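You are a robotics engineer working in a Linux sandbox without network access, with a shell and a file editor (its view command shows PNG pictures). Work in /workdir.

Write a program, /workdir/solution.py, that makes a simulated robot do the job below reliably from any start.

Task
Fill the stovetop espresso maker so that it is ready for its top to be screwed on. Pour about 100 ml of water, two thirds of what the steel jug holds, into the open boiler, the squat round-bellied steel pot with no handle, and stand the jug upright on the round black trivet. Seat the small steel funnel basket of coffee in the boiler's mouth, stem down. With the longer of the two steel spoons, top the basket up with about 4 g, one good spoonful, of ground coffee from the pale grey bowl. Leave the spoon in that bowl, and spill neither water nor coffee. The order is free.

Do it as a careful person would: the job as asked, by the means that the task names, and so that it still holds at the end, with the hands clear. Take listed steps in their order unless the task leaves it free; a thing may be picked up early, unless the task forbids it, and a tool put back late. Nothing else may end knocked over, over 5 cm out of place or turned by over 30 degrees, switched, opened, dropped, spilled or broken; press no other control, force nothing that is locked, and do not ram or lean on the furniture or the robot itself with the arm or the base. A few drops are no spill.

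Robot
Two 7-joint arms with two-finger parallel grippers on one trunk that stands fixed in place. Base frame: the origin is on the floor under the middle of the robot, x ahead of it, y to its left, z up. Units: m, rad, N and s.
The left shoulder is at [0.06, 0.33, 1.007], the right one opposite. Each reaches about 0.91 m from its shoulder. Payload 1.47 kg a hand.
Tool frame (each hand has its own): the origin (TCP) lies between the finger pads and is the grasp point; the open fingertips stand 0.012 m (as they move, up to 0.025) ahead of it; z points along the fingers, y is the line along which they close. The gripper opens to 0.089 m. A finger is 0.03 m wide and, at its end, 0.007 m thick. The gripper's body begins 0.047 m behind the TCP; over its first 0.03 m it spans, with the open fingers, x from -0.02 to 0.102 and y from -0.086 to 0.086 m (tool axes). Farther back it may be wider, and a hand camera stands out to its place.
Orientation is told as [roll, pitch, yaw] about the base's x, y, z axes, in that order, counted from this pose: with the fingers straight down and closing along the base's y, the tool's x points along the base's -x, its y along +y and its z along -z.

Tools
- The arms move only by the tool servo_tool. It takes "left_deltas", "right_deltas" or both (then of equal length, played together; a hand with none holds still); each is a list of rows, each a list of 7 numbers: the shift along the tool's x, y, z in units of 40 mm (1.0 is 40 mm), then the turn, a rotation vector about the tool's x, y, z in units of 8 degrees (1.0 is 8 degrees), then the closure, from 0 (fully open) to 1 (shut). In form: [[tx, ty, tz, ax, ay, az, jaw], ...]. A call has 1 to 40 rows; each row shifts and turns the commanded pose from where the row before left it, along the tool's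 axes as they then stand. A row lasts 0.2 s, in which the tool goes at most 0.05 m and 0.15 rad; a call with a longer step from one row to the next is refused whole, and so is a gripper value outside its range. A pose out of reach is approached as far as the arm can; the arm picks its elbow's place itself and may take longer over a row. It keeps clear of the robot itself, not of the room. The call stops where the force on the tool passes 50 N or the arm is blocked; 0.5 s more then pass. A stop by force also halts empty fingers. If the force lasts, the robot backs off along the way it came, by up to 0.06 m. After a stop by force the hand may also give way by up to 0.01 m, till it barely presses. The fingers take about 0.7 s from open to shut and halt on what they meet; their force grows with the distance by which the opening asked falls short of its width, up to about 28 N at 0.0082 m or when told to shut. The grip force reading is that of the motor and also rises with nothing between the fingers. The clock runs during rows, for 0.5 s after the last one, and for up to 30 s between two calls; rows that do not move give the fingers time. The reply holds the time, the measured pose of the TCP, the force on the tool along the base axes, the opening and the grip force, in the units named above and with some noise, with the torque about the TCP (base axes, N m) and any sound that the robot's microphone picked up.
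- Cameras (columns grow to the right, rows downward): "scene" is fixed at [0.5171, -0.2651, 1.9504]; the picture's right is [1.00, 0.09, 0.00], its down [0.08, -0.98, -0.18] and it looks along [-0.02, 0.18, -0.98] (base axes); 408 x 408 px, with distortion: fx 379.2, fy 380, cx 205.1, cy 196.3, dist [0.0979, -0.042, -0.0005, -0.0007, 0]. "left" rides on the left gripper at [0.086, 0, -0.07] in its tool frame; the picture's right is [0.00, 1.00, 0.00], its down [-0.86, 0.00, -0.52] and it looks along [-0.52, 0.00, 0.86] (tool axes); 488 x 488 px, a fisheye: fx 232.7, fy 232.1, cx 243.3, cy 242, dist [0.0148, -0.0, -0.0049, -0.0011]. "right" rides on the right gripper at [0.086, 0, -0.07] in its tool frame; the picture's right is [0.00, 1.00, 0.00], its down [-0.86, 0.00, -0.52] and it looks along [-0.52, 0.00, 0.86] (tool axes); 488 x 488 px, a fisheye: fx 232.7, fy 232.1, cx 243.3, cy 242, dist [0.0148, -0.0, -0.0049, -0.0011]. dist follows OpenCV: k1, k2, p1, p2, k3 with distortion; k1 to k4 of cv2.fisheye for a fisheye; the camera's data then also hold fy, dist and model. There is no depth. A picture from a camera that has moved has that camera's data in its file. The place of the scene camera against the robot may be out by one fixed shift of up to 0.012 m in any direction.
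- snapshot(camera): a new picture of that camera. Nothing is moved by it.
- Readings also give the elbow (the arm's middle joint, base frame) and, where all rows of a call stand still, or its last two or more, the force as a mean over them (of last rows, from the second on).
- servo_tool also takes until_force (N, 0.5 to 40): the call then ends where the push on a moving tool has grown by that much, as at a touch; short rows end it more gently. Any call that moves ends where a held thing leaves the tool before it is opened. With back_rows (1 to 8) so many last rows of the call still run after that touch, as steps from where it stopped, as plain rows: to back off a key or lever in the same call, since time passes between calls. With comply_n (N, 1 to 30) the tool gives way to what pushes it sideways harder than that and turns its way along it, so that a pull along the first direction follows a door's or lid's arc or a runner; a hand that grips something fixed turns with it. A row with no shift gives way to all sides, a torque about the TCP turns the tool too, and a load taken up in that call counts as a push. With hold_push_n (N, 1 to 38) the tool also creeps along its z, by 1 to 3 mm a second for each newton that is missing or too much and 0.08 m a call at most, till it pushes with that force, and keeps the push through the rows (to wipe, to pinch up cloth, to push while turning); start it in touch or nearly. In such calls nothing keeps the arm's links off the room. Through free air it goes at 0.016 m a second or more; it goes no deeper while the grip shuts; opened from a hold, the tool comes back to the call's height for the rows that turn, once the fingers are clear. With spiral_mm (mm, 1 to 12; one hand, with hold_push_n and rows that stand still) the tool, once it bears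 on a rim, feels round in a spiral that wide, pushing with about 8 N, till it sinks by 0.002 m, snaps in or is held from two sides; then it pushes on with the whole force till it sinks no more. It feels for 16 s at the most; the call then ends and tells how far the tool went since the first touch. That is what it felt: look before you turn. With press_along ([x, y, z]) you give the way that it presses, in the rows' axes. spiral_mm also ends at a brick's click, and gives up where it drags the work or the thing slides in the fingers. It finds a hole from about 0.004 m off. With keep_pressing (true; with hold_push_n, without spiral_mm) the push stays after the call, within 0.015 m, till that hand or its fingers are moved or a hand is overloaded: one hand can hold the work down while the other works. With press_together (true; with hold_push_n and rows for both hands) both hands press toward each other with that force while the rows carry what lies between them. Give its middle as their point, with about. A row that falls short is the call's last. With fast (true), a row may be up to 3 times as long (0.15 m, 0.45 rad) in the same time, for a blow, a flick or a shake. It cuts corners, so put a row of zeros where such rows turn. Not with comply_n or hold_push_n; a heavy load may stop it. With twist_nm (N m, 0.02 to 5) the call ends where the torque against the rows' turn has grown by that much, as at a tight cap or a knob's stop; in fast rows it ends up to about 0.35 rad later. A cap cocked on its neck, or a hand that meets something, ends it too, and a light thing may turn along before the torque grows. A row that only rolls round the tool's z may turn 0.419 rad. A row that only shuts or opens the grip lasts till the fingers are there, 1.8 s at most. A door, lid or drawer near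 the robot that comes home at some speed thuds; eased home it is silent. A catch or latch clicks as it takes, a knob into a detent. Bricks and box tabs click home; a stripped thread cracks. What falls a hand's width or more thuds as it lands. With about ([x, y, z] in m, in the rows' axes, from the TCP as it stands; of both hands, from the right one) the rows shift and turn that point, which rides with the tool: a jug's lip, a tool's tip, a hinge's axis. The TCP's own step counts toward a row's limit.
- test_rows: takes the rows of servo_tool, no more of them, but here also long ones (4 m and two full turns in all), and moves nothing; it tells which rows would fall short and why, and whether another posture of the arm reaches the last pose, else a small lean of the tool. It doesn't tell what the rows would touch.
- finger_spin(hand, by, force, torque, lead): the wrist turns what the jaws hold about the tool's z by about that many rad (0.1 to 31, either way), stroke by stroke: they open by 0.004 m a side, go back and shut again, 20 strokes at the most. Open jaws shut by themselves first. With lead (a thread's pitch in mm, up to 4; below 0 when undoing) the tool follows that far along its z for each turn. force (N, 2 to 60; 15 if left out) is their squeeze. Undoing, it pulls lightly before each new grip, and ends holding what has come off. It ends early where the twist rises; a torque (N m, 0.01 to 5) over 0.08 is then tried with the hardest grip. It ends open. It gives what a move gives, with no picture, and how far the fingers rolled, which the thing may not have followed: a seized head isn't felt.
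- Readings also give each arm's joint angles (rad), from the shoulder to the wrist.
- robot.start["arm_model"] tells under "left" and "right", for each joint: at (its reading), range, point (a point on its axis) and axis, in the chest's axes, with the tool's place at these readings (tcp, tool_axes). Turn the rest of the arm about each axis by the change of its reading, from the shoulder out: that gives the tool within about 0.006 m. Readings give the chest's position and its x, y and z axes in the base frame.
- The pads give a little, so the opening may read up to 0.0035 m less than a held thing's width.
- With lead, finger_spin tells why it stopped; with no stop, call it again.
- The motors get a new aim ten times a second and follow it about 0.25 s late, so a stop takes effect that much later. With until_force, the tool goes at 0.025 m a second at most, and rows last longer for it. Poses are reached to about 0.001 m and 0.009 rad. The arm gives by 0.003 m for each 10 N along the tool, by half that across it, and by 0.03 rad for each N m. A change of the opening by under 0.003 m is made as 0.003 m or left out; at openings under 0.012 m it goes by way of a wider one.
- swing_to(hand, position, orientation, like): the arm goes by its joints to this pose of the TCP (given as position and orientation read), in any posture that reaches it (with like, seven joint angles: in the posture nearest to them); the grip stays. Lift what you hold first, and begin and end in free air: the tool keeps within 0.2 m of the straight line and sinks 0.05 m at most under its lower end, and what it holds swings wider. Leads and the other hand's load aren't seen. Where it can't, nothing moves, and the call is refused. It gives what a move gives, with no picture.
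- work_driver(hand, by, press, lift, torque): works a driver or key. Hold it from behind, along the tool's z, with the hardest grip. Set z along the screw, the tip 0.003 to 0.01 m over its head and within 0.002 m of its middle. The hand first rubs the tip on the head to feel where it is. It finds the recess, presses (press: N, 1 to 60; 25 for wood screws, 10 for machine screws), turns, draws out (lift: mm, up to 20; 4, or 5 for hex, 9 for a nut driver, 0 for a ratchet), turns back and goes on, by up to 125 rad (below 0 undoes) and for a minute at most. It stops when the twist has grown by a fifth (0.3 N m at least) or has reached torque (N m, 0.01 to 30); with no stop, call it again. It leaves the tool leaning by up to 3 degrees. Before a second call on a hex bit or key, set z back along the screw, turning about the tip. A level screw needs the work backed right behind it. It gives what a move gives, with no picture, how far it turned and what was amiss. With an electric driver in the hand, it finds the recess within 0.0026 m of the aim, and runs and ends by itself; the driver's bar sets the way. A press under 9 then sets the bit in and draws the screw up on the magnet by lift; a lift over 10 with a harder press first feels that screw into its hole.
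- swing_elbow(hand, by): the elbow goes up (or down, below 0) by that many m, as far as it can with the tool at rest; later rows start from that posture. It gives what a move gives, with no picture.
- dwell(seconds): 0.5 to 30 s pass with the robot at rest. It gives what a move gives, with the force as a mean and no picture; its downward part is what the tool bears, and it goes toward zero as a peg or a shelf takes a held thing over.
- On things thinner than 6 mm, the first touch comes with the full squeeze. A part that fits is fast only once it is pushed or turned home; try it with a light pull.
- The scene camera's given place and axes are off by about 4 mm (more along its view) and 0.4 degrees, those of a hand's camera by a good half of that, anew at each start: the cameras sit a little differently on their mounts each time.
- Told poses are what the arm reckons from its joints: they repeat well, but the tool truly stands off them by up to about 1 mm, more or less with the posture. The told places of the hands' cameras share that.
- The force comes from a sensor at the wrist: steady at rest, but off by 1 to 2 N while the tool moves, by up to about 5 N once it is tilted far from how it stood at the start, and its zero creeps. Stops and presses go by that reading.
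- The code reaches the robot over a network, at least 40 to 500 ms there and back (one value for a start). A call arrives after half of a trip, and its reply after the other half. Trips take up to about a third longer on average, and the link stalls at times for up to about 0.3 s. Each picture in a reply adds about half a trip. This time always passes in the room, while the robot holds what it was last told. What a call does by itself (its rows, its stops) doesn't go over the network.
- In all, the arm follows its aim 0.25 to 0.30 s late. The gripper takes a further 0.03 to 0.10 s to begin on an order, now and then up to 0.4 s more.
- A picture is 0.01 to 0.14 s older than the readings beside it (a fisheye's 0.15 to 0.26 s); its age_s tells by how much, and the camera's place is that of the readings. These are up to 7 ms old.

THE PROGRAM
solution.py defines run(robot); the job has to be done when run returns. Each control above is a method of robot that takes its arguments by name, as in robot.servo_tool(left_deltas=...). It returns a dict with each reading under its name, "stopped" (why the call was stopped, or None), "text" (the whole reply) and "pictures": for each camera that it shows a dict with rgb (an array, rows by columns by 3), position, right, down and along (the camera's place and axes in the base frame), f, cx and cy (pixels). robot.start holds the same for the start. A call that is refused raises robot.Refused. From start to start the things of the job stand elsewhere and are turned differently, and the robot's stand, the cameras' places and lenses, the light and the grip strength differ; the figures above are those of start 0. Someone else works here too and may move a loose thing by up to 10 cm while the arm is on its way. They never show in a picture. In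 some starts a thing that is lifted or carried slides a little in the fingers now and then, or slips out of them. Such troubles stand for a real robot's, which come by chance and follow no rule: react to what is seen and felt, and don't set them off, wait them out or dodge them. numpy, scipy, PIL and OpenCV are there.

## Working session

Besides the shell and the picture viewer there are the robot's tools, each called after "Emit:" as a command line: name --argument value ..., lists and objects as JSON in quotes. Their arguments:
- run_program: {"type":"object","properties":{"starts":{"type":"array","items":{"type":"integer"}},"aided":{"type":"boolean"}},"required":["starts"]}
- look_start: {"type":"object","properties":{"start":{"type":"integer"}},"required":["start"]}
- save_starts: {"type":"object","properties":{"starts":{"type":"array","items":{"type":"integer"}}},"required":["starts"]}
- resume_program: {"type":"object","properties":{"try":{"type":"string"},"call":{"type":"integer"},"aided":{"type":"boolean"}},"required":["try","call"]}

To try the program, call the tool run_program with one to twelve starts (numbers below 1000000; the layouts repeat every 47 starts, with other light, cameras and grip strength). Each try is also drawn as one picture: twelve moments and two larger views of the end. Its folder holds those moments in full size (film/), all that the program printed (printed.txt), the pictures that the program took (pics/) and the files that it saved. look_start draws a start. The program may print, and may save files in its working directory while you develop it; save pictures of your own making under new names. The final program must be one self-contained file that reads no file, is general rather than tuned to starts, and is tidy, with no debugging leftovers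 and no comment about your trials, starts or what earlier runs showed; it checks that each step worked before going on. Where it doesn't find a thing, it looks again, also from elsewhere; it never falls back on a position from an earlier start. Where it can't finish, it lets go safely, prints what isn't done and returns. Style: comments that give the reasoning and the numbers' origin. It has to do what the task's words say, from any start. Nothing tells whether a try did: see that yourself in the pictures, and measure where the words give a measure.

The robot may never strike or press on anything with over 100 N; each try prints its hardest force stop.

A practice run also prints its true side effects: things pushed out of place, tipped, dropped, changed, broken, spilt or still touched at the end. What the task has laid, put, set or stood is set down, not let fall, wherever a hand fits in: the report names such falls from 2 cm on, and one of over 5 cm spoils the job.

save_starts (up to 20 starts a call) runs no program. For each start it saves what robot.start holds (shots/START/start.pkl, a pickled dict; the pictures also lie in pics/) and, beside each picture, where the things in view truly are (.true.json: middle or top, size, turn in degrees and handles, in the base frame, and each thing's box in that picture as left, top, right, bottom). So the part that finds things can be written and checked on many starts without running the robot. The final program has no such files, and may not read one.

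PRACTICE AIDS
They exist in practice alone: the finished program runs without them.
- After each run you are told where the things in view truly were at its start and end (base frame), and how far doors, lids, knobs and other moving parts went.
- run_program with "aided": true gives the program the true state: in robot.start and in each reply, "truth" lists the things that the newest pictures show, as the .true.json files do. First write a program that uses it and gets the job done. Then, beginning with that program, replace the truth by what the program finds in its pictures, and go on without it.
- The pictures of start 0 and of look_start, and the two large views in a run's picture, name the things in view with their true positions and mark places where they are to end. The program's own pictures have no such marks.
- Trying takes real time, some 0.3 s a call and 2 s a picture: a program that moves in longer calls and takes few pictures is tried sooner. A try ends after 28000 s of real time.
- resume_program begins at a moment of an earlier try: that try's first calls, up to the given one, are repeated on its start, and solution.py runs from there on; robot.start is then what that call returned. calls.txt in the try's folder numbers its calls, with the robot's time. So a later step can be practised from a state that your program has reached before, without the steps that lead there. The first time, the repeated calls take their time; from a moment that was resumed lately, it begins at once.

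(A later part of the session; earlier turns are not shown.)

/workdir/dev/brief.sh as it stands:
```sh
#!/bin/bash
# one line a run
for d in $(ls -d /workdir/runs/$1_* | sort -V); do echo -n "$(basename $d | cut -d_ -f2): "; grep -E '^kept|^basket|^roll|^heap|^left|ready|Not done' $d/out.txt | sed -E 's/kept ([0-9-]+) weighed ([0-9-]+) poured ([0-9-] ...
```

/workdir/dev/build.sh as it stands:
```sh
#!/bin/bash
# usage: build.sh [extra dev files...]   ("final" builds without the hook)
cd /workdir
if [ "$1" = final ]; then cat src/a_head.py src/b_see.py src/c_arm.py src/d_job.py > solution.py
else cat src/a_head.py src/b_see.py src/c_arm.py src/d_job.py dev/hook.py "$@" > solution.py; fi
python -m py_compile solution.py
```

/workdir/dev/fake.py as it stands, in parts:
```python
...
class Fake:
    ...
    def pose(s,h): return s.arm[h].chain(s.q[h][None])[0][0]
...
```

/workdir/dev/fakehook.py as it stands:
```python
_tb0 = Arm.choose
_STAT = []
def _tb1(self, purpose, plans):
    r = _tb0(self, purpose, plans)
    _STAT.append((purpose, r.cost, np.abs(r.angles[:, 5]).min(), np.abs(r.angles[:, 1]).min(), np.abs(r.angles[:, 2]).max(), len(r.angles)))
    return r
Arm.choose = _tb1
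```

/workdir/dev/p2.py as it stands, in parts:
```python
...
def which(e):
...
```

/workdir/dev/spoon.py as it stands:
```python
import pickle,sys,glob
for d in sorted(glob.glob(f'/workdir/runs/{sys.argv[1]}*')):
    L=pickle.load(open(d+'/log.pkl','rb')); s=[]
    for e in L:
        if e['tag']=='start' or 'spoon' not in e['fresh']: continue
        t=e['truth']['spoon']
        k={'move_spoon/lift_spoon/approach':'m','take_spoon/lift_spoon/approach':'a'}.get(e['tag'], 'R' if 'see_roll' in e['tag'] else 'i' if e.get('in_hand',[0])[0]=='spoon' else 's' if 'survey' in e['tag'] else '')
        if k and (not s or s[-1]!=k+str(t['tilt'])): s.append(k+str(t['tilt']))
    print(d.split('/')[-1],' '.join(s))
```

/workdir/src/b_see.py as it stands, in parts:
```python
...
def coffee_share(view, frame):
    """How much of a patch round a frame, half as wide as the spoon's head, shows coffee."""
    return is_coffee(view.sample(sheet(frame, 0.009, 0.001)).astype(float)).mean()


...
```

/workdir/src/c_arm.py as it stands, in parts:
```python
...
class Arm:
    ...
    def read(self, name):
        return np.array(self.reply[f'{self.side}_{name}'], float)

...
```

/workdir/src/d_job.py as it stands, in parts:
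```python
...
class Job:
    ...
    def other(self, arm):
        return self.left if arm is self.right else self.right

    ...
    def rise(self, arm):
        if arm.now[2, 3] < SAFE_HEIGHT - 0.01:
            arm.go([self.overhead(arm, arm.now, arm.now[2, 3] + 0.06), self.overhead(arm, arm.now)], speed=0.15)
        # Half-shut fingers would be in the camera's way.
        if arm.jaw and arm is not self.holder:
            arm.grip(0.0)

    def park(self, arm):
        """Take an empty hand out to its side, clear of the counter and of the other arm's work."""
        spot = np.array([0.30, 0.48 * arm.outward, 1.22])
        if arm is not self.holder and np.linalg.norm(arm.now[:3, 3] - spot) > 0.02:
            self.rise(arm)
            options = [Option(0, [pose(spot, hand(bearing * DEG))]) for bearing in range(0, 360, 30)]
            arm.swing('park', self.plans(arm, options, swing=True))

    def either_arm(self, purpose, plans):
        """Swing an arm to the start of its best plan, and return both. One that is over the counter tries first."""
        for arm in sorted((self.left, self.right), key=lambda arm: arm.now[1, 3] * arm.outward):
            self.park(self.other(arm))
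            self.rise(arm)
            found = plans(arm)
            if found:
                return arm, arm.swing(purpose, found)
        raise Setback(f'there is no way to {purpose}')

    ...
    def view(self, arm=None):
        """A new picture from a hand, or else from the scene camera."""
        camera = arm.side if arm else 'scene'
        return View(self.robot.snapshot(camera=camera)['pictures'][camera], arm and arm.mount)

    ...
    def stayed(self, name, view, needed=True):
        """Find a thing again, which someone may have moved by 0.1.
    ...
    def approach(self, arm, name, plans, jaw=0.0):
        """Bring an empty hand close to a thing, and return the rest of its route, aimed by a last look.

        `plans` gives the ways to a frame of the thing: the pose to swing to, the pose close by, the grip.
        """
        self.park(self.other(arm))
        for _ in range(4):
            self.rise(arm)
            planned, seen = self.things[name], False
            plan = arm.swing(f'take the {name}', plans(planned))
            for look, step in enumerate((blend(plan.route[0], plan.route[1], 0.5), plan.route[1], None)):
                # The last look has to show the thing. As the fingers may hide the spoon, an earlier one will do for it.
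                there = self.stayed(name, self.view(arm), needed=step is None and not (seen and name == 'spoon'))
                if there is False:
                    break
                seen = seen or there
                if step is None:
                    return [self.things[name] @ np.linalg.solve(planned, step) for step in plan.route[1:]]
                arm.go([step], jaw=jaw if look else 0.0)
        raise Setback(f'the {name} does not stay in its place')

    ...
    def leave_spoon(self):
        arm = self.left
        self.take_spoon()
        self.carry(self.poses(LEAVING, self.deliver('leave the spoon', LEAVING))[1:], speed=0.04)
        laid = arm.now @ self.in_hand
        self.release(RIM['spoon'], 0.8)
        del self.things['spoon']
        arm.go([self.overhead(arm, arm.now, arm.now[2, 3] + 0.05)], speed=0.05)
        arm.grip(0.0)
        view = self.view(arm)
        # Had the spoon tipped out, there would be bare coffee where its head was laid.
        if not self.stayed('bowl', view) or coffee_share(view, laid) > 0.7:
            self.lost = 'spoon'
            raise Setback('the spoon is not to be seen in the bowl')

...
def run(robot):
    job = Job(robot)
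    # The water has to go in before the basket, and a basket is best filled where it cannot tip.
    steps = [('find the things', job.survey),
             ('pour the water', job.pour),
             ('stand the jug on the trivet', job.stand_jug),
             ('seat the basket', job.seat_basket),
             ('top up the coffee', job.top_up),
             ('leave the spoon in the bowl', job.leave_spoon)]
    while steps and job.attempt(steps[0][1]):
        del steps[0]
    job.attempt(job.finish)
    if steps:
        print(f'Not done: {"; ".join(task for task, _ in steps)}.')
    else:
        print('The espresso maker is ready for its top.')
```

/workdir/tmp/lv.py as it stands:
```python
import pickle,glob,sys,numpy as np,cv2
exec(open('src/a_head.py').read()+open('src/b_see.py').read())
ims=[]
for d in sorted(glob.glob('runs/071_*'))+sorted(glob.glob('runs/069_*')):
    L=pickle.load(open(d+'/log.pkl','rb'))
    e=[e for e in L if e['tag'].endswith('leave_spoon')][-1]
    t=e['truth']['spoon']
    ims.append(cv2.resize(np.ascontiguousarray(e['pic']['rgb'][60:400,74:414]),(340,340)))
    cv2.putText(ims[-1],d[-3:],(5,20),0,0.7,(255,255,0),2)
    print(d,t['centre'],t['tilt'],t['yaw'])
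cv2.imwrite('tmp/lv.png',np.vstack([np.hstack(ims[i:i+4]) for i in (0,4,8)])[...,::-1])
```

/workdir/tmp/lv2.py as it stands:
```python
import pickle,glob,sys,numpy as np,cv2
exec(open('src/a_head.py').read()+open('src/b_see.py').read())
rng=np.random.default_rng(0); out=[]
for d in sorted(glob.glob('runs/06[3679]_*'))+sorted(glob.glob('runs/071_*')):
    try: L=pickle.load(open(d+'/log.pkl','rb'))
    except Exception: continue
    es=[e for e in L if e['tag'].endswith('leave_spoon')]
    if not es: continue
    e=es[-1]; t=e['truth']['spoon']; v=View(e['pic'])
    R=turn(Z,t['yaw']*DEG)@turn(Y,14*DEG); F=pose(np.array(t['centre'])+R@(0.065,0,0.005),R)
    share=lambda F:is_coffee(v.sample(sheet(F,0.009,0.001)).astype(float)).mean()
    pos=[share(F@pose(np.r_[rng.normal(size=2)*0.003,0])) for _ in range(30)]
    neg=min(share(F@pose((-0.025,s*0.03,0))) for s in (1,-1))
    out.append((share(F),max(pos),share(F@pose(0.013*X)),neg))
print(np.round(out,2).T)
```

Emit:
run_program --starts '[131,132,133,141,142,143,144,145,146,147,148,149]' --aided true

```text
start 131: the program ran to its end; ended at 368 s after 230 calls; force stops 0; side effects: none; picture: runs/072_start131/film.png
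truly, at the start (base frame, m): steel milk jug middle [0.497, -0.087, 0.965], turned -11.0 degrees; espresso maker boiler middle [0.44, 0.374, 0.944], turned -90.0 degrees; trivet top [0.632, -0.275, 0.928], turned 10.0 degrees; coffee funnel basket middle [0.409, 0.081, 0.941], turned -54.0 degrees; moka pot top [0.44, 0.374, 0.914], turned -90.0 degrees; spoon middle [0.804, -0.046, 0.921], turned -62.0 degrees; cereal bowl middle [0.721, 0.178, 0.942], turned -24.0 degrees; trivet middle [0.632, -0.275, 0.919], turned 10.0 degrees
truly, at the end (base frame, m): steel milk jug middle [0.612, -0.272, 0.983], turned -180.0 degrees; espresso maker boiler middle [0.441, 0.374, 0.944], turned -89.0 degrees; trivet top [0.632, -0.275, 0.928], turned 10.0 degrees; coffee funnel basket middle [0.441, 0.374, 0.948], turned -53.0 degrees; spoon middle [0.708, 0.223, 0.968], turned -75.0 degrees; cereal bowl middle [0.721, 0.178, 0.942], turned -24.0 degrees
truly, parts that move: oven mode dial turns from 0 (shut) to 270 (open) degrees: 0 at the start, 0 to 0 on the way, 0 at the end; espresso maker lid turns from 0 (shut) to 108 (open) degrees: -0 at the start, -0 to -0 on the way, -0 at the end; cloth cupboard drawer slides from 0 (shut) to 475 (open) mm: 0 at the start, 0 to 0 on the way, 0 at the end; swing-top jar clasp turns from 0 (shut) to 75 (open) degrees: 33 at the start, 33 to 33 on the way, 33 at the end; rear right ring knob turns from 0 (shut) to 285 (open) degrees: 0 at the start, 0 to 0 on the way, 0 at the end; front right ring knob turns from 0 (shut) to 285 (open) degrees: 0 at the start, 0 to 0 on the way, 0 at the end; swing-top jar lid turns from 0 (shut) to 192 (open) degrees: 192 at the start, 192 to 192 on the way, 192 at the end

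start 132: the program ran to its end; ended at 477 s after 294 calls; force stops 0; side effects: none; picture: runs/072_start132/film.png
truly, at the start (base frame, m): steel milk jug middle [0.376, -0.188, 0.965], turned -12.0 degrees; espresso maker boiler middle [0.37, -0.035, 0.944], turned 125.0 degrees; trivet top [0.559, -0.399, 0.928], turned 153.0 degrees; coffee funnel basket middle [0.359, 0.303, 0.941], turned 148.0 degrees; moka pot top [0.37, -0.035, 0.914], turned 125.0 degrees; spoon middle [0.61, 0.011, 0.921], turned -75.0 degrees; cereal bowl middle [0.614, 0.23, 0.942], turned 29.0 degrees; trivet middle [0.559, -0.399, 0.919], turned 153.0 degrees
truly, at the end (base frame, m): steel milk jug middle [0.538, -0.394, 0.983], turned -179.0 degrees; espresso maker boiler middle [0.37, -0.035, 0.944], turned 125.0 degrees; trivet top [0.559, -0.399, 0.928], turned 153.0 degrees; coffee funnel basket middle [0.37, -0.035, 0.948], turned 147.0 degrees; moka pot top [0.37, -0.035, 0.914], turned 125.0 degrees; spoon middle [0.579, 0.262, 0.968], turned -49.0 degrees; cereal bowl middle [0.614, 0.23, 0.942], turned 29.0 degrees; trivet middle [0.559, -0.399, 0.919], turned 153.0 degrees; sponge middle [0.61, -0.58, 0.926]; espresso cup middle [0.595, 0.63, 0.938], turned 150.0 degrees
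truly, parts that move: espresso maker lid turns from 0 (shut) to 108 (open) degrees: -0 at the start, -0 to -0 on the way, -0 at the end; swing-top jar clasp turns from 0 (shut) to 75 (open) degrees: 33 at the start, 33 to 33 on the way, 33 at the end; swing-top jar lid turns from 0 (shut) to 192 (open) degrees: 192 at the start, 192 to 192 on the way, 192 at the end

start 133: the program ran to its end; ended at 459 s after 276 calls; force stops 0; side effects: none; picture: runs/072_start133/film.png
truly, at the start (base frame, m): steel milk jug middle [0.458, -0.223, 0.965], turned -126.0 degrees; espresso maker boiler middle [0.532, 0.112, 0.944], turned 92.0 degrees; trivet top [0.639, -0.24, 0.928], turned -4.0 degrees; coffee funnel basket middle [0.415, 0.431, 0.941], turned -47.0 degrees; moka pot top [0.532, 0.112, 0.914], turned 92.0 degrees; spoon middle [0.785, -0.059, 0.921], turned 175.0 degrees; cereal bowl middle [0.743, 0.244, 0.942], turned -95.0 degrees; trivet middle [0.639, -0.24, 0.919], turned -4.0 degrees
truly, at the end (base frame, m): steel milk jug middle [0.623, -0.246, 0.983], turned -151.0 degrees; espresso maker boiler middle [0.532, 0.112, 0.944], turned 92.0 degrees; trivet top [0.639, -0.24, 0.928], turned -4.0 degrees; coffee funnel basket middle [0.532, 0.112, 0.948], turned -85.0 degrees; moka pot top [0.532, 0.112, 0.914], turned 92.0 degrees; spoon middle [0.72, 0.286, 0.967], turned -59.0 degrees; cereal bowl middle [0.743, 0.244, 0.942], turned -95.0 degrees
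truly, parts that move: espresso maker lid turns from 0 (shut) to 108 (open) degrees: -0 at the start, -0 to -0 on the way, -0 at the end; cloth cupboard drawer slides from 0 (shut) to 475 (open) mm: 0 at the start, 0 to 0 on the way, 0 at the end; front right ring knob turns from 0 (shut) to 285 (open) degrees: 0 at the start, 0 to 0 on the way, 0 at the end; swing-top jar clasp turns from 0 (shut) to 75 (open) degrees: 33 at the start, 33 to 33 on the way, 33 at the end; swing-top jar lid turns from 0 (shut) to 192 (open) degrees: 192 at the start, 192 to 192 on the way, 192 at the end

start 141: the program ran to its end; ended at 379 s after 252 calls; force stops 0; side effects: none; picture: runs/072_start141/film.png
truly, at the start (base frame, m): steel milk jug middle [0.426, -0.146, 0.965], turned -81.0 degrees; espresso maker boiler middle [0.597, 0.173, 0.945], turned -92.0 degrees; trivet top [0.647, -0.35, 0.928], turned -114.0 degrees; coffee funnel basket middle [0.461, 0.003, 0.941], turned -103.0 degrees; moka pot top [0.598, 0.173, 0.915], turned -92.0 degrees; spoon middle [0.853, -0.054, 0.921], turned -31.0 degrees; cereal bowl middle [0.792, 0.152, 0.942], turned 68.0 degrees
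truly, at the end (base frame, m): steel milk jug middle [0.629, -0.343, 0.983], turned 165.0 degrees; espresso maker boiler middle [0.597, 0.173, 0.944], turned -92.0 degrees; trivet top [0.647, -0.35, 0.928], turned -114.0 degrees; coffee funnel basket middle [0.597, 0.174, 0.949], turned -100.0 degrees; moka pot top [0.597, 0.173, 0.914], turned -92.0 degrees; spoon middle [0.758, 0.186, 0.968], turned -45.0 degrees; cereal bowl middle [0.792, 0.152, 0.942], turned 68.0 degrees
truly, parts that move: oven mode dial turns from 0 (shut) to 270 (open) degrees: 0 at the start, 0 to 0 on the way, 0 at the end; oven temperature dial turns from 0 (shut) to 260 (open) degrees: 0 at the start, 0 to 0 on the way, 0 at the end; espresso maker lid turns from 0 (shut) to 108 (open) degrees: -0 at the start, -0 to -0 on the way, -0 at the end; rear right ring knob turns from 0 (shut) to 285 (open) degrees: 0 at the start, 0 to 0 on the way, 0 at the end; front right ring knob turns from 0 (shut) to 285 (open) degrees: 0 at the start, 0 to 0 on the way, 0 at the end; swing-top jar clasp turns from 0 (shut) to 75 (open) degrees: 33 at the start, 33 to 33 on the way, 33 at the end; timer start key slides from 0 (shut) to 2 (open) mm: -0 at the start, -0 to -0 on the way, -0 at the end; swing-top jar lid turns from 0 (shut) to 192 (open) degrees: 192 at the start, 192 to 192 on the way, 192 at the end

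start 142: the program ran to its end; ended at 555 s after 338 calls; force stops 0; side effects: none; picture: runs/072_start142/film.png
truly, at the start (base frame, m): steel milk jug middle [0.407, -0.163, 0.965], turned -68.0 degrees; espresso maker boiler middle [0.415, 0.137, 0.944], turned -46.0 degrees; trivet top [0.662, -0.316, 0.928], turned 116.0 degrees; coffee funnel basket middle [0.381, -0.019, 0.941], turned -84.0 degrees; moka pot top [0.415, 0.137, 0.914], turned -46.0 degrees; spoon middle [0.714, -0.006, 0.921], turned -72.0 degrees; cereal bowl middle [0.746, 0.282, 0.942], turned -175.0 degrees
truly, at the end (base frame, m): steel milk jug middle [0.643, -0.308, 0.983], turned 165.0 degrees; espresso maker boiler middle [0.415, 0.137, 0.944], turned -46.0 degrees; trivet top [0.662, -0.316, 0.928], turned 116.0 degrees; coffee funnel basket middle [0.416, 0.138, 0.948], turned -90.0 degrees; moka pot top [0.415, 0.137, 0.914], turned -46.0 degrees; spoon middle [0.722, 0.323, 0.967], turned -60.0 degrees; cereal bowl middle [0.746, 0.282, 0.942], turned -175.0 degrees
truly, parts that move: espresso maker lid turns from 0 (shut) to 108 (open) degrees: -0 at the start, -0 to -0 on the way, -0 at the end; rear right ring knob turns from 0 (shut) to 285 (open) degrees: 0 at the start, 0 to 0 on the way, 0 at the end; front right ring knob turns from 0 (shut) to 285 (open) degrees: 0 at the start, 0 to 0 on the way, 0 at the end; swing-top jar clasp turns from 0 (shut) to 75 (open) degrees: 33 at the start, 33 to 33 on the way, 33 at the end; swing-top jar lid turns from 0 (shut) to 192 (open) degrees: 192 at the start, 192 to 192 on the way, 192 at the end

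start 143: the program ran to its end; ended at 379 s after 237 calls; force stops 0; side effects: none; picture: runs/072_start143/film.png
truly, at the start (base frame, m): steel milk jug middle [0.443, -0.117, 0.965], turned -159.0 degrees; espresso maker boiler middle [0.386, 0.037, 0.944], turned 170.0 degrees; trivet top [0.634, -0.306, 0.928], turned 169.0 degrees; coffee funnel basket middle [0.517, 0.387, 0.941], turned -57.0 degrees; moka pot top [0.386, 0.037, 0.914], turned 170.0 degrees; spoon middle [0.706, -0.053, 0.921], turned 70.0 degrees; cereal bowl middle [0.676, 0.221, 0.942], turned -110.0 degrees; trivet middle [0.634, -0.306, 0.919], turned 169.0 degrees
truly, at the end (base frame, m): steel milk jug middle [0.616, -0.297, 0.983], turned 165.0 degrees; espresso maker boiler middle [0.386, 0.037, 0.944], turned 170.0 degrees; trivet top [0.634, -0.306, 0.928], turned 169.0 degrees; coffee funnel basket middle [0.386, 0.038, 0.948], turned -105.0 degrees; moka pot top [0.386, 0.037, 0.914], turned 170.0 degrees; spoon middle [0.652, 0.26, 0.968], turned -62.0 degrees; cereal bowl middle [0.676, 0.221, 0.942], turned -110.0 degrees
truly, parts that move: espresso maker lid turns from 0 (shut) to 108 (open) degrees: -0 at the start, -0 to -0 on the way, -0 at the end; oven temperature dial turns from 0 (shut) to 260 (open) degrees: 0 at the start, 0 to 0 on the way, 0 at the end; oven mode dial turns from 0 (shut) to 270 (open) degrees: 0 at the start, 0 to 0 on the way, 0 at the end; swing-top jar clasp turns from 0 (shut) to 75 (open) degrees: 33 at the start, 33 to 33 on the way, 33 at the end; swing-top jar lid turns from 0 (shut) to 192 (open) degrees: 192 at the start, 192 to 192 on the way, 192 at the end

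start 144: the program ran to its end; ended at 342 s after 208 calls; force stops 0; side effects: none; picture: runs/072_start144/film.png
truly, at the start (base frame, m): steel milk jug middle [0.418, -0.132, 0.965], turned -117.0 degrees; espresso maker boiler middle [0.528, 0.084, 0.944], turned -103.0 degrees; trivet top [0.655, -0.284, 0.928], turned 134.0 degrees; coffee funnel basket middle [0.543, 0.387, 0.941], turned -19.0 degrees; moka pot top [0.528, 0.084, 0.914], turned -103.0 degrees; spoon middle [0.697, 0.024, 0.921], turned -111.0 degrees; cereal bowl middle [0.758, 0.262, 0.942], turned -30.0 degrees; oven temperature dial middle [0.375, 0.03, 0.802], turned to 0.0 degrees (shut 0.0, open 260.0); trivet middle [0.655, -0.284, 0.919], turned 134.0 degrees
truly, at the end (base frame, m): steel milk jug middle [0.639, -0.292, 0.983], turned -151.0 degrees; espresso maker boiler middle [0.528, 0.084, 0.944], turned -103.0 degrees; coffee funnel basket middle [0.528, 0.084, 0.948], turned -32.0 degrees; moka pot top [0.528, 0.084, 0.914], turned -103.0 degrees; spoon middle [0.716, 0.285, 0.968], turned -30.0 degrees; cereal bowl middle [0.758, 0.262, 0.942], turned -30.0 degrees; oven mode dial middle [0.375, 0.37, 0.802], turned to 0.0 degrees (shut 0.0, open 270.0)
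truly, parts that move: oven temperature dial turns from 0 (shut) to 260 (open) degrees: 0 at the start, 0 to 0 on the way, 0 at the end; oven mode dial turns from 0 (shut) to 270 (open) degrees: 0 at the start, 0 to 0 on the way, 0 at the end; espresso maker lid turns from 0 (shut) to 108 (open) degrees: -0 at the start, -0 to -0 on the way, -0 at the end; cloth cupboard drawer slides from 0 (shut) to 475 (open) mm: 0 at the start, 0 to 0 on the way, 0 at the end; swing-top jar lid turns from 0 (shut) to 192 (open) degrees: 192 at the start, 192 to 192 on the way, 192 at the end; swing-top jar clasp turns from 0 (shut) to 75 (open) degrees: 33 at the start, 33 to 33 on the way, 33 at the end

start 145: the program ran to its end; ended at 464 s after 272 calls; force stops 0; side effects: none; picture: runs/072_start145/film.png
truly, at the start (base frame, m): steel milk jug middle [0.437, -0.137, 0.965], turned 178.0 degrees; espresso maker boiler middle [0.469, 0.062, 0.944], turned 130.0 degrees; trivet top [0.593, -0.341, 0.928], turned -26.0 degrees; coffee funnel basket middle [0.427, 0.293, 0.941], turned 85.0 degrees; moka pot top [0.469, 0.062, 0.914], turned 130.0 degrees; spoon middle [0.742, 0.076, 0.921], turned -33.0 degrees; cereal bowl middle [0.755, 0.249, 0.942], turned 15.0 degrees; trivet middle [0.593, -0.341, 0.919], turned -26.0 degrees
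truly, at the end (base frame, m): steel milk jug middle [0.573, -0.337, 0.983], turned 165.0 degrees; espresso maker boiler middle [0.468, 0.062, 0.944], turned 130.0 degrees; trivet top [0.593, -0.341, 0.928], turned -26.0 degrees; coffee funnel basket middle [0.469, 0.061, 0.948], turned 82.0 degrees; moka pot top [0.468, 0.062, 0.914], turned 130.0 degrees; spoon middle [0.73, 0.289, 0.969], turned -61.0 degrees; cereal bowl middle [0.755, 0.249, 0.942], turned 15.0 degrees; trivet middle [0.593, -0.341, 0.919], turned -26.0 degrees
truly, parts that move: espresso maker lid turns from 0 (shut) to 108 (open) degrees: -0 at the start, -0 to -0 on the way, -0 at the end; rear right ring knob turns from 0 (shut) to 285 (open) degrees: 0 at the start, 0 to 0 on the way, 0 at the end; swing-top jar lid turns from 0 (shut) to 192 (open) degrees: 192 at the start, 192 to 192 on the way, 192 at the end; front right ring knob turns from 0 (shut) to 285 (open) degrees: 0 at the start, 0 to 0 on the way, 0 at the end; timer dial turns from 0 (shut) to 300 (open) degrees: 0 at the start, 0 to 0 on the way, 0 at the end; swing-top jar clasp turns from 0 (shut) to 75 (open) degrees: 33 at the start, 33 to 33 on the way, 33 at the end; timer start key slides from 0 (shut) to 2 (open) mm: -0 at the start, -0 to -0 on the way, -0 at the end

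start 146: the program ran to its end; ended at 370 s after 230 calls; force stops 0; side effects: none; picture: runs/072_start146/film.png
truly, at the start (base frame, m): steel milk jug middle [0.448, -0.283, 0.965], turned 119.0 degrees; espresso maker boiler middle [0.56, 0.072, 0.944], turned -131.0 degrees; trivet top [0.667, -0.31, 0.928], turned -1.0 degrees; coffee funnel basket middle [0.565, 0.241, 0.941], turned -151.0 degrees; moka pot top [0.56, 0.072, 0.914], turned -131.0 degrees; spoon middle [0.8, -0.078, 0.921], turned -72.0 degrees; cereal bowl middle [0.767, 0.263, 0.942], turned 7.0 degrees
truly, at the end (base frame, m): steel milk jug middle [0.651, -0.311, 0.983], turned -166.0 degrees; espresso maker boiler middle [0.56, 0.072, 0.944], turned -131.0 degrees; trivet top [0.667, -0.31, 0.928], turned -1.0 degrees; coffee funnel basket middle [0.56, 0.071, 0.948], turned -170.0 degrees; moka pot top [0.56, 0.072, 0.914], turned -131.0 degrees; spoon middle [0.744, 0.304, 0.968], turned -60.0 degrees; cereal bowl middle [0.767, 0.263, 0.942], turned 7.0 degrees
truly, parts that move: espresso maker lid turns from 0 (shut) to 108 (open) degrees: -0 at the start, -0 to -0 on the way, -0 at the end; front right ring knob turns from 0 (shut) to 285 (open) degrees: 0 at the start, 0 to 0 on the way, 0 at the end; swing-top jar lid turns from 0 (shut) to 192 (open) degrees: 192 at the start, 192 to 192 on the way, 192 at the end; swing-top jar clasp turns from 0 (shut) to 75 (open) degrees: 33 at the start, 33 to 33 on the way, 33 at the end; timer dial turns from 0 (shut) to 300 (open) degrees: 0 at the start, 0 to 0 on the way, 0 at the end

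start 147: the program ran to its end; ended at 388 s after 228 calls; force stops 0; side effects: none; picture: runs/072_start147/film.png
truly, at the start (base frame, m): steel milk jug middle [0.335, -0.065, 0.965], turned 179.0 degrees; espresso maker boiler middle [0.376, 0.193, 0.944], turned 136.0 degrees; trivet top [0.614, -0.385, 0.928], turned -77.0 degrees; coffee funnel basket middle [0.345, 0.362, 0.941], turned 173.0 degrees; moka pot top [0.376, 0.193, 0.914], turned 136.0 degrees; spoon middle [0.624, -0.06, 0.921], turned 19.0 degrees; cereal bowl middle [0.664, 0.22, 0.942], turned -153.0 degrees
truly, at the end (base frame, m): steel milk jug middle [0.596, -0.382, 0.983], turned 180.0 degrees; espresso maker boiler middle [0.376, 0.193, 0.944], turned 136.0 degrees; trivet top [0.614, -0.385, 0.928], turned -77.0 degrees; coffee funnel basket middle [0.376, 0.193, 0.948], turned 155.0 degrees; moka pot top [0.376, 0.193, 0.914], turned 136.0 degrees; spoon middle [0.653, 0.264, 0.968], turned -74.0 degrees; cereal bowl middle [0.664, 0.22, 0.942], turned -153.0 degrees; espresso cup middle [0.595, 0.63, 0.938], turned 150.0 degrees; sponge middle [0.61, -0.58, 0.926]; trivet middle [0.614, -0.385, 0.919], turned -77.0 degrees
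truly, parts that move: espresso maker lid turns from 0 (shut) to 108 (open) degrees: -0 at the start, -0 to -0 on the way, -0 at the end; swing-top jar lid turns from 0 (shut) to 192 (open) degrees: 192 at the start, 192 to 192 on the way, 192 at the end; swing-top jar clasp turns from 0 (shut) to 75 (open) degrees: 33 at the start, 33 to 33 on the way, 33 at the end

start 148: the program ran to its end; ended at 422 s after 257 calls; force stops 0; side effects: none; picture: runs/072_start148/film.png
truly, at the start (base frame, m): steel milk jug middle [0.394, -0.306, 0.965], turned -111.0 degrees; espresso maker boiler middle [0.533, -0.02, 0.944], turned -135.0 degrees; trivet top [0.667, -0.335, 0.928], turned -83.0 degrees; coffee funnel basket middle [0.523, 0.337, 0.941], turned -179.0 degrees; moka pot top [0.533, -0.02, 0.914], turned -135.0 degrees; spoon middle [0.681, -0.058, 0.921], turned 77.0 degrees; cereal bowl middle [0.752, 0.175, 0.942], turned -147.0 degrees
truly, at the end (base frame, m): steel milk jug middle [0.652, -0.342, 0.983], turned -151.0 degrees; espresso maker boiler middle [0.535, -0.021, 0.944], turned -136.0 degrees; trivet top [0.667, -0.335, 0.928], turned -83.0 degrees; coffee funnel basket middle [0.534, -0.021, 0.948], turned 137.0 degrees; moka pot top [0.535, -0.021, 0.914], turned -136.0 degrees; spoon middle [0.71, 0.153, 0.968], turned 29.0 degrees; cereal bowl middle [0.752, 0.175, 0.942], turned -147.0 degrees
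truly, parts that move: espresso maker lid turns from 0 (shut) to 108 (open) degrees: -0 at the start, -0 to -0 on the way, -0 at the end; swing-top jar clasp turns from 0 (shut) to 75 (open) degrees: 33 at the start, 33 to 33 on the way, 33 at the end; swing-top jar lid turns from 0 (shut) to 192 (open) degrees: 192 at the start, 192 to 192 on the way, 192 at the end; timer start key slides from 0 (shut) to 2 (open) mm: -0 at the start, -0 to -0 on the way, -0 at the end; timer dial turns from 0 (shut) to 300 (open) degrees: 0 at the start, 0 to 0 on the way, 0 at the end

start 149: the program ran to its end; ended at 493 s after 255 calls; force stops 0; side effects: none; picture: runs/072_start149/film.png
truly, at the start (base frame, m): steel milk jug middle [0.405, -0.15, 0.965], turned 48.0 degrees; espresso maker boiler middle [0.525, 0.072, 0.944], turned -108.0 degrees; trivet top [0.701, -0.253, 0.928], turned 179.0 degrees; coffee funnel basket middle [0.55, 0.267, 0.941], turned -7.0 degrees; moka pot top [0.525, 0.072, 0.914], turned -108.0 degrees; spoon middle [0.763, 0.03, 0.921], turned 151.0 degrees; cereal bowl middle [0.838, 0.333, 0.942], turned 167.0 degrees
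truly, at the end (base frame, m): steel milk jug middle [0.686, -0.259, 0.983], turned -150.0 degrees; espresso maker boiler middle [0.525, 0.071, 0.944], turned -108.0 degrees; trivet top [0.701, -0.253, 0.928], turned 179.0 degrees; coffee funnel basket middle [0.526, 0.072, 0.948], turned -23.0 degrees; moka pot top [0.525, 0.071, 0.914], turned -108.0 degrees; spoon middle [0.806, 0.298, 0.967], turned 43.0 degrees; cereal bowl middle [0.838, 0.333, 0.942], turned 167.0 degrees
truly, parts that move: oven mode dial turns from 0 (shut) to 270 (open) degrees: 0 at the start, 0 to 0 on the way, 0 at the end; oven temperature dial turns from 0 (shut) to 260 (open) degrees: 0 at the start, 0 to 0 on the way, 0 at the end; espresso maker lid turns from 0 (shut) to 108 (open) degrees: -0 at the start, -0 to -0 on the way, -0 at the end; cloth cupboard drawer slides from 0 (shut) to 475 (open) mm: 0 at the start, 0 to 0 on the way, 0 at the end; swing-top jar clasp turns from 0 (shut) to 75 (open) degrees: 33 at the start, 33 to 33 on the way, 33 at the end; rear right ring knob turns from 0 (shut) to 285 (open) degrees: 0 at the start, 0 to 0 on the way, 0 at the end; front right ring knob turns from 0 (shut) to 285 (open) degrees: 0 at the start, 0 to 0 on the way, 0 at the end; oven door turns from 0 (shut) to 88 (open) degrees: -0 at the start, -0 to -0 on the way, -0 at the end
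```

```bash
cd /workdir; dev/brief.sh 072
```

```text
start131: k49w150p101 b27.7(0.70) b0.7(0.58) r5(0.43) h0.00 h1.00 h0.00 L0.00 OK 
start132: k51w150p99 b24.8(0.65) b0.2(0.54) r16(0.49) r11(0.43) h0.00 h0.95 h0.00 L0.00 OK 
      1 Setback: the spoon is not in the fingers (opening 0.000).
start133: k50w150p100 b23.8(0.67) b0.3(0.52) r-3(0.46) h0.00 h1.00 h0.00 L0.15 OK 
      1    [204 t=334.2] stopped: stopped in row 4 (left hand): the held thing left the tool; the commanded pose is now the measured one
      1 Setback: the left hand was stopped: stopped in row 4 (left hand): the held thing left the tool; the commanded pose is now the meas
start141: k50w150p100 b26.2(0.69) b0.6(0.62) r7(0.34) h0.00 h1.00 h0.00 L0.00 OK 
start142: k49w150p101 b25.8(0.66) b0.4(0.55) r5(0.46) h0.00 r-13(0.46) r-15(0.43) r5(0.42) h0.00 h0.96 h0.00 L0.66 OK 
      1    [202 t=330.1] stopped: stopped in row 6 (left hand): the held thing left the tool; the commanded pose is now the measured one
      1 Setback: the left hand was stopped: stopped in row 6 (left hand): the held thing left the tool; the commanded pose is now the meas
start143: k47w150p103 b24.7(0.65) b0.9(0.51) r1(0.49) h0.00 h0.91 h0.00 L0.00 OK 
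start144: k52w150p98 b21.8(0.66) b0.3(0.51) r2(0.46) h0.00 h1.00 h0.00 L0.11 OK 
start145: k49w150p101 b21.4(0.66) b0.2(0.54) r-13(0.45) r-8(0.45) h0.00 h1.00 h0.00 L0.00 OK 
      1 Setback: the spoon is not in the fingers (opening 0.000).
start146: k43w150p107 b25.6(0.66) b1.0(0.46) r-2(0.44) h0.00 h1.00 h0.00 L0.00 OK 
start147: k48w150p102 b27.2(0.70) b0.4(0.50) r1(0.47) h0.00 h0.99 h0.00 L0.00 OK 
start148: k49w150p101 b23.5(0.63) b1.0(0.55) r1(0.44) h0.00 h1.00 h0.00 L0.00 OK 
start149: k49w150p101 b27.2(0.63) b0.8(0.52) r1(0.40) h0.00 h1.00 h0.04 L0.40 OK 
```

```bash
cd /workdir; sed -i "s#for d in sorted(glob.glob('runs/071_\*'))+sorted(glob.glob('runs/069_\*')):#for d in sorted(glob.glob('runs/072_*')):#" tmp/lv.py; python tmp/lv.py; for s in 132 145; do echo "== $s"; grep -B9 -A12 '^Setback' runs/072_start$s/out.txt | cut -c1-160; done; python dev/spoon.py 072
```

```text
runs/072_start131 [0.708, 0.223, 0.968] 14 -75.0
runs/072_start132 [0.579, 0.262, 0.968] 15 -49.0
runs/072_start133 [0.72, 0.286, 0.967] 19 -59.0
runs/072_start141 [0.758, 0.186, 0.968] 13 -45.0
runs/072_start142 [0.722, 0.323, 0.967] 17 -60.0
runs/072_start143 [0.653, 0.26, 0.968] 16 -62.0
runs/072_start144 [0.716, 0.285, 0.968] 16 -30.0
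runs/072_start145 [0.73, 0.289, 0.969] 16 -61.0
runs/072_start146 [0.744, 0.304, 0.968] 14 -60.0
runs/072_start147 [0.653, 0.264, 0.968] 14 -74.0
runs/072_start148 [0.71, 0.153, 0.968] 16 29.0
runs/072_start149 [0.806, 0.298, 0.967] 18 43.0
== 132
   plan straighten the basket: cost 0.11 q [ 0.9 -0.4  0.   2.1 -0.4  1.2 -2.1] -> [ 0.9 -0.2 -0.2  2.1 -0.   1.2 -2.3]
[172 t=282] straighten (52s real)
   plan look at the basket: cost 0.04 q [ 0.4  0.   0.   1.6  0.4  1.8 -2.1] -> [ 0.4  0.3 -0.   1.5  0.3  1.7 -2.3]
basket 0.54 0.2 [ 0.3697 -0.0356  0.9805]
[179 t=289] seat_basket (201s real)
   plan take the spoon: cost 0.82 q [ 0.4  0.3  0.1  1.3  0.3  1.3 -0.9] -> [ 0.4  0.4  0.1  1.7  0.4  0.8 -1.1]
  find 185 take_spoon/lift_spoon/approach spoon err -2.2,-1.5 -0.7d moved 2.3 (0.56)
  find 187 take_spoon/lift_spoon/approach spoon err -2.3,-1.7 -0.7d moved 0.3 (0.59)
  find 189 take_spoon/lift_spoon/approach spoon err -28.4,-2.9 -0.6d moved 44.8 (0.34)
Setback: the spoon is not in the fingers (opening 0.000).
  find 218 recover/survey/tour bowl err -0.1,-1.5 (0.66)
  find 218 recover/survey/tour trivet err -2.2,1.7 (0.49)
  find 218 recover/survey/tour jug err -1.3,-0.3 1.0d (0.43)
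  find 218 recover/survey/tour boiler err 0.4,0.8 (0.57)
  find 218 recover/survey/tour spoon err -2.1,-1.6 -1.2d (0.49)
  find 218 recover/survey/tour spoon err -20.6,-161.3 38.6d (0.26)
[218 t=337] survey (75s real)
[218 t=337] recover (86s real)
   plan take the spoon: cost 0.86 q [ 0.6  0.4 -0.4  1.3  0.7  1.2 -1.2] -> [ 0.6  0.6 -0.3  1.4  0.9  0.9 -1.4]
  find 223 take_spoon/lift_spoon/approach spoon err -2.6,-2.0 -1.0d moved 0.7 (0.53)
  find 225 take_spoon/lift_spoon/approach spoon err -2.3,-1.7 -0.9d moved 0.4 (0.58)
  find 227 take_spoon/lift_spoon/approach spoon err -2.8,-0.6 -0.6d moved 1.2 (0.62)
== 145
   plan straighten the basket: cost 0.14 q [ 0.6  0.3 -0.   1.1 -0.1  2.1 -0.3] -> [ 0.6  0.1 -0.   1.9  0.   1.2 -0.3]
[152 t=263] straighten (58s real)
   plan look at the basket: cost 0.08 q [ 0.4 -0.2 -0.   1.9  0.4  1.3 -1.3] -> [ 0.3 -0.2 -0.2  2.1  0.4  1.2 -1.6]
basket 0.54 0.2 [0.4692 0.0604 0.9797]
[159 t=272] seat_basket (223s real)
   plan take the spoon: cost 0.77 q [ 0.9  0.4 -0.7  1.4  0.8  0.7 -0.7] -> [ 0.7  0.6 -0.5  1.6  1.2  0.3 -1.1]
  find 163 take_spoon/lift_spoon/approach spoon err 0.6,-1.4 -0.2d moved 0.5 (0.57)
  find 165 take_spoon/lift_spoon/approach spoon err -1.0,-1.0 -0.5d moved 1.7 (0.58)
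  find 167 take_spoon/lift_spoon/approach spoon err 0.3,1.2 1.1d moved 56.5 (0.36)
Setback: the spoon is not in the fingers (opening 0.000).
  find 196 recover/survey/tour bowl err 0.8,-0.4 (0.72)
  find 196 recover/survey/tour trivet err -2.1,0.3 (0.52)
  find 196 recover/survey/tour jug err -1.4,0.4 0.6d (0.43)
  find 196 recover/survey/tour boiler err 1.1,-1.8 (0.67)
  find 196 recover/survey/tour spoon err 0.9,0.6 0.5d (0.48)
  find 196 recover/survey/tour spoon err 11.0,-0.1 4.8d (0.37)
[196 t=317] survey (77s real)
[196 t=317] recover (89s real)
   plan take the spoon: cost 2.97 q [ 1.   0.2 -0.7  1.8  1.3  0.2 -1.3] -> [ 0.9  0.5 -0.6  1.9  2.3  0.4 -2.2]
  find 201 take_spoon/lift_spoon/approach spoon err 1.5,0.0 0.7d moved 0.8 (0.55)
  find 203 take_spoon/lift_spoon/approach spoon err 1.0,0.2 0.2d moved 0.5 (0.56)
  find 205 take_spoon/lift_spoon/approach spoon err 0.1,0.2 0.5d moved 0.9 (0.57)
072_start131 s0 a0 R2 i2 i3 i4
072_start132 s0 a0 a12 s17 a17 R16 a4 R5 i5 i6 i7 i8
072_start133 s0 m0 a0 s0 a0 R1 i1 i6 i5 i10
072_start141 s0 a0 R1 i1 i6 i7 i6
072_start142 s0 a0 R1 i1 s14 a14 R11 a0 a12 a14 R13 a0 R1 i0 i5 i8 i14
072_start143 s0 m0 a4 R2 i2 i1
072_start144 s0 a0 R2 i2 i3
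072_start145 s0 a0 a14 s14 a14 R13 a14 R11 i11 i3 i5 i12 i11
072_start146 s0 a0 R1 i1 i2 i1 i0 i1
072_start147 s0 a0 R1 i1 i0 i1 i0
072_start148 s0 m0 a0 R1 i1 i3 i4 i5
072_start149 s0 m0 a0 R3 i3 i2 i3 i2
```

View /workdir/tmp/lv.png

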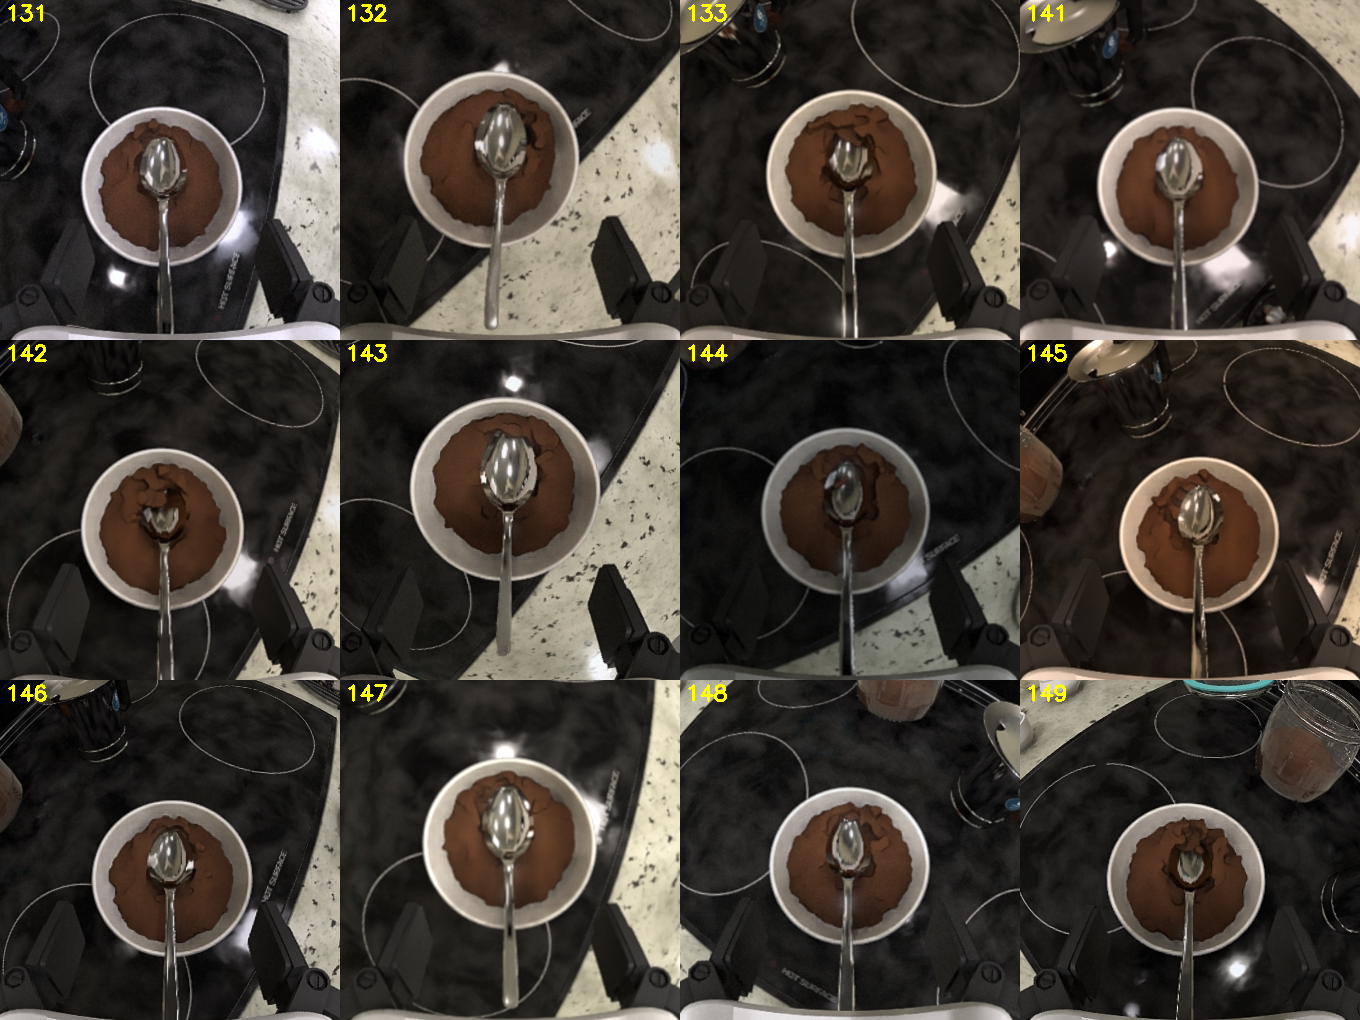

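```bash
cd /workdir; sed -i "s#sorted(glob.glob('runs/071_\*')):#sorted(glob.glob('runs/07[12]_*')):#; s#    out.append.*#    out.append([max(share(F@pose(np.r_[x+rng.normal()*0.002,rng.normal()*0.002,0])) for _ in range(20)) for x in (0,-0.005,-0.01,-0.015,-0.02)])#; s#^print.*#out=np.array(out); print(len(out)); print(np.sort(out,0)[-6:].round(2))#; s#turn(Y,14\*DEG)#turn(Y,t['tilt']*DEG)#" tmp/lv2.py; python tmp/lv2.py
```

```text
59
[[0.14 0.13 0.14 0.34 0.46]
 [0.16 0.16 0.14 0.34 0.48]
 [0.16 0.17 0.14 0.34 0.49]
 [0.23 0.21 0.16 0.35 0.52]
 [0.43 0.22 0.19 0.39 0.53]
 [0.61 0.37 0.19 0.44 0.53]]
```

```bash
cd /workdir; cat > tmp/ed.py <<'E'
def sub(path, pairs):
    s = open(path).read()
    for a, b in pairs:
        assert s.count(a) == 1, a
        s = s.replace(a, b)
    open(path, 'w').write(s)
sub('src/d_job.py', [
('''        # Had the spoon tipped out, there would be bare coffee where its head was laid.
        if not self.stayed('bowl', view) or coffee_share(view, laid) > 0.7:
''', '''        # Had the spoon tipped out, there would be bare coffee where the back of its head was laid.
        if not self.stayed('bowl', view) or coffee_share(view, laid @ pose(-0.01 * X)) > 0.7:
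'''),
('''        self.park(self.other(arm))
        for _ in range(4):
            self.rise(arm)
            planned, seen = self.things[name], False
''', '''        self.park(self.other(arm))
        missed = False
        for _ in range(5):
            self.rise(arm)
            planned, seen = self.things[name], False
'''),
('''                # The last look has to show the thing. As the fingers may hide the spoon, an earlier one will do for it.
                there = self.stayed(name, self.view(arm), needed=step is None and not (seen and name == 'spoon'))
                if there is False:
                    break
                seen = seen or there
                if step is None:
''', '''                last = step is None
                there = self.stayed(name, self.view(arm), needed=last and not (seen and name == 'spoon'))
                if there is False:
                    break
                # A spoon that only the last look misses has just been moved, or else the fingers hide it.
                # A second approach tells which.
                if last and not there and not missed:
                    missed = True
                    break
                seen = seen or there
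                if last:
'''),
])
E
python tmp/ed.py; dev/build.sh; export OMP_NUM_THREADS=1; timeout 550 python -W ignore dev/fake.py 3 21 31 2>&1 | tail; grep -h -B0 'approach spoon' runs/06[679]_*/out.txt runs/07[12]_*/out.txt | grep -oE '\(0\.[0-9]+\)' | sort | uniq -c | head -14 | tr '\n' ' '; grep -h 'approach' runs/06[679]_*/out.txt runs/07[12]_*/out.txt | awk '{for(i=1;i<=NF;i++) if($i=="moved" && $(i+1)>12) print}'
```

```text
3  robot 403s pics 50 cpu 9s turns 0 moves 1 [] []
21  robot 403s pics 49 cpu 7s turns 1 moves 1 [] []
31  robot 405s pics 50 cpu 11s turns 0 moves 1 [] []
      1 (0.26)       2 (0.28)       3 (0.33)       1 (0.34)       1 (0.36)       1 (0.38)       2 (0.39)       1 (0.40)       1 (0.42)       4 (0.43)       3 (0.44)       3 (0.45)       5 (0.46)       1 (0.47)   find 197 take_spoon/lift_spoon/approach spoon err -4.0,3.7 -0.3d moved 60.1 (0.43)
  find 199 move_spoon/lift_spoon/approach spoon err 23.5,-101.0 172.9d moved 103.2 (0.28)
  find 214 take_spoon/lift_spoon/approach spoon err -2.0,0.2 -0.3d moved 34.2 (0.52)
  find 189 move_spoon/lift_spoon/approach spoon err 63.2,-46.8 -165.5d moved 79.6 (0.28)
  find 189 move_spoon/lift_spoon/approach spoon err -47.0,-85.7 -126.3d moved 96.8 (0.33)
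  find 189 take_spoon/lift_spoon/approach spoon err -28.4,-2.9 -0.6d moved 44.8 (0.34)
  find 259 take_spoon/lift_spoon/approach spoon err 7.8,20.0 1.1d moved 58.6 (0.46)
  find 264 take_spoon/lift_spoon/approach spoon err 1.5,0.6 0.0d moved 20.4 (0.43)
  find 167 take_spoon/lift_spoon/approach spoon err 0.3,1.2 1.1d moved 56.5 (0.36)
  find 189 move_spoon/lift_spoon/approach spoon err 24.7,-102.2 170.5d moved 104.5 (0.26)
```

```bash
cd /workdir; sed -i "s/print('The espresso maker is ready for its top.')/print(f'The espresso maker is ready for its top, with about {job.poured:.0f} ml of water in it.')/" src/d_job.py; cp src/d_job.py dev/d_job_v10.py; cp src/b_see.py dev/b_see_v10.py; dev/build.sh final; grep -nE '^.{121,}$' solution.py; grep -n -A32 '    def approach' solution.py; tail -22 solution.py; md5sum solution.py
```

```text
922:    def approach(self, arm, name, plans, jaw=0.0):
923-        """Bring an empty hand close to a thing, and return the rest of its route, aimed by a last look.
924-
925-        `plans` gives the ways to a frame of the thing: the pose to swing to, the pose close by, the grip.
926-        """
927-        self.park(self.other(arm))
928-        missed = False
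929-        for _ in range(5):
930-            self.rise(arm)
931-            planned, seen = self.things[name], False
932-            plan = arm.swing(f'take the {name}', plans(planned))
933-            for look, step in enumerate((blend(plan.route[0], plan.route[1], 0.5), plan.route[1], None)):
934-                last = step is None
935-                there = self.stayed(name, self.view(arm), needed=last and not (seen and name == 'spoon'))
936-                if there is False:
937-                    break
938-                # A spoon that only the last look misses has just been moved, or else the fingers hide it.
939-                # A second approach tells which.
940-                if last and not there and not missed:
941-                    missed = True
942-                    break
943-                seen = seen or there
944-                if last:
945-                    return [self.things[name] @ np.linalg.solve(planned, step) for step in plan.route[1:]]
946-                arm.go([step], jaw=jaw if look else 0.0)
947-        raise Setback(f'the {name} does not stay in its place')
948-
949-    # ---- holding
950-
951-    def take(self, arm, name):
952-        """Shut the fingers on a thing."""
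953-        arm.grip(1.0)
954-        self.holder, self.held, self.origin = arm, name, self.things.pop(name)
            self.release(self.origin[2, 3])
        for arm in (self.left, self.right):
            self.withdraw(arm)
            self.park(arm)


def run(robot):
    job = Job(robot)
    # The water has to go in before the basket, and a basket is best filled where it cannot tip.
    steps = [('find the things', job.survey),
             ('pour the water', job.pour),
             ('stand the jug on the trivet', job.stand_jug),
             ('seat the basket', job.seat_basket),
             ('top up the coffee', job.top_up),
             ('leave the spoon in the bowl', job.leave_spoon)]
    while steps and job.attempt(steps[0][1]):
        del steps[0]
    job.attempt(job.finish)
    if steps:
        print(f'Not done: {"; ".join(task for task, _ in steps)}.')
    else:
        print(f'The espresso maker is ready for its top, with about {job.poured:.0f} ml of water in it.')
d7e1397287f27be30f08f1cb949b87fb  solution.py
```

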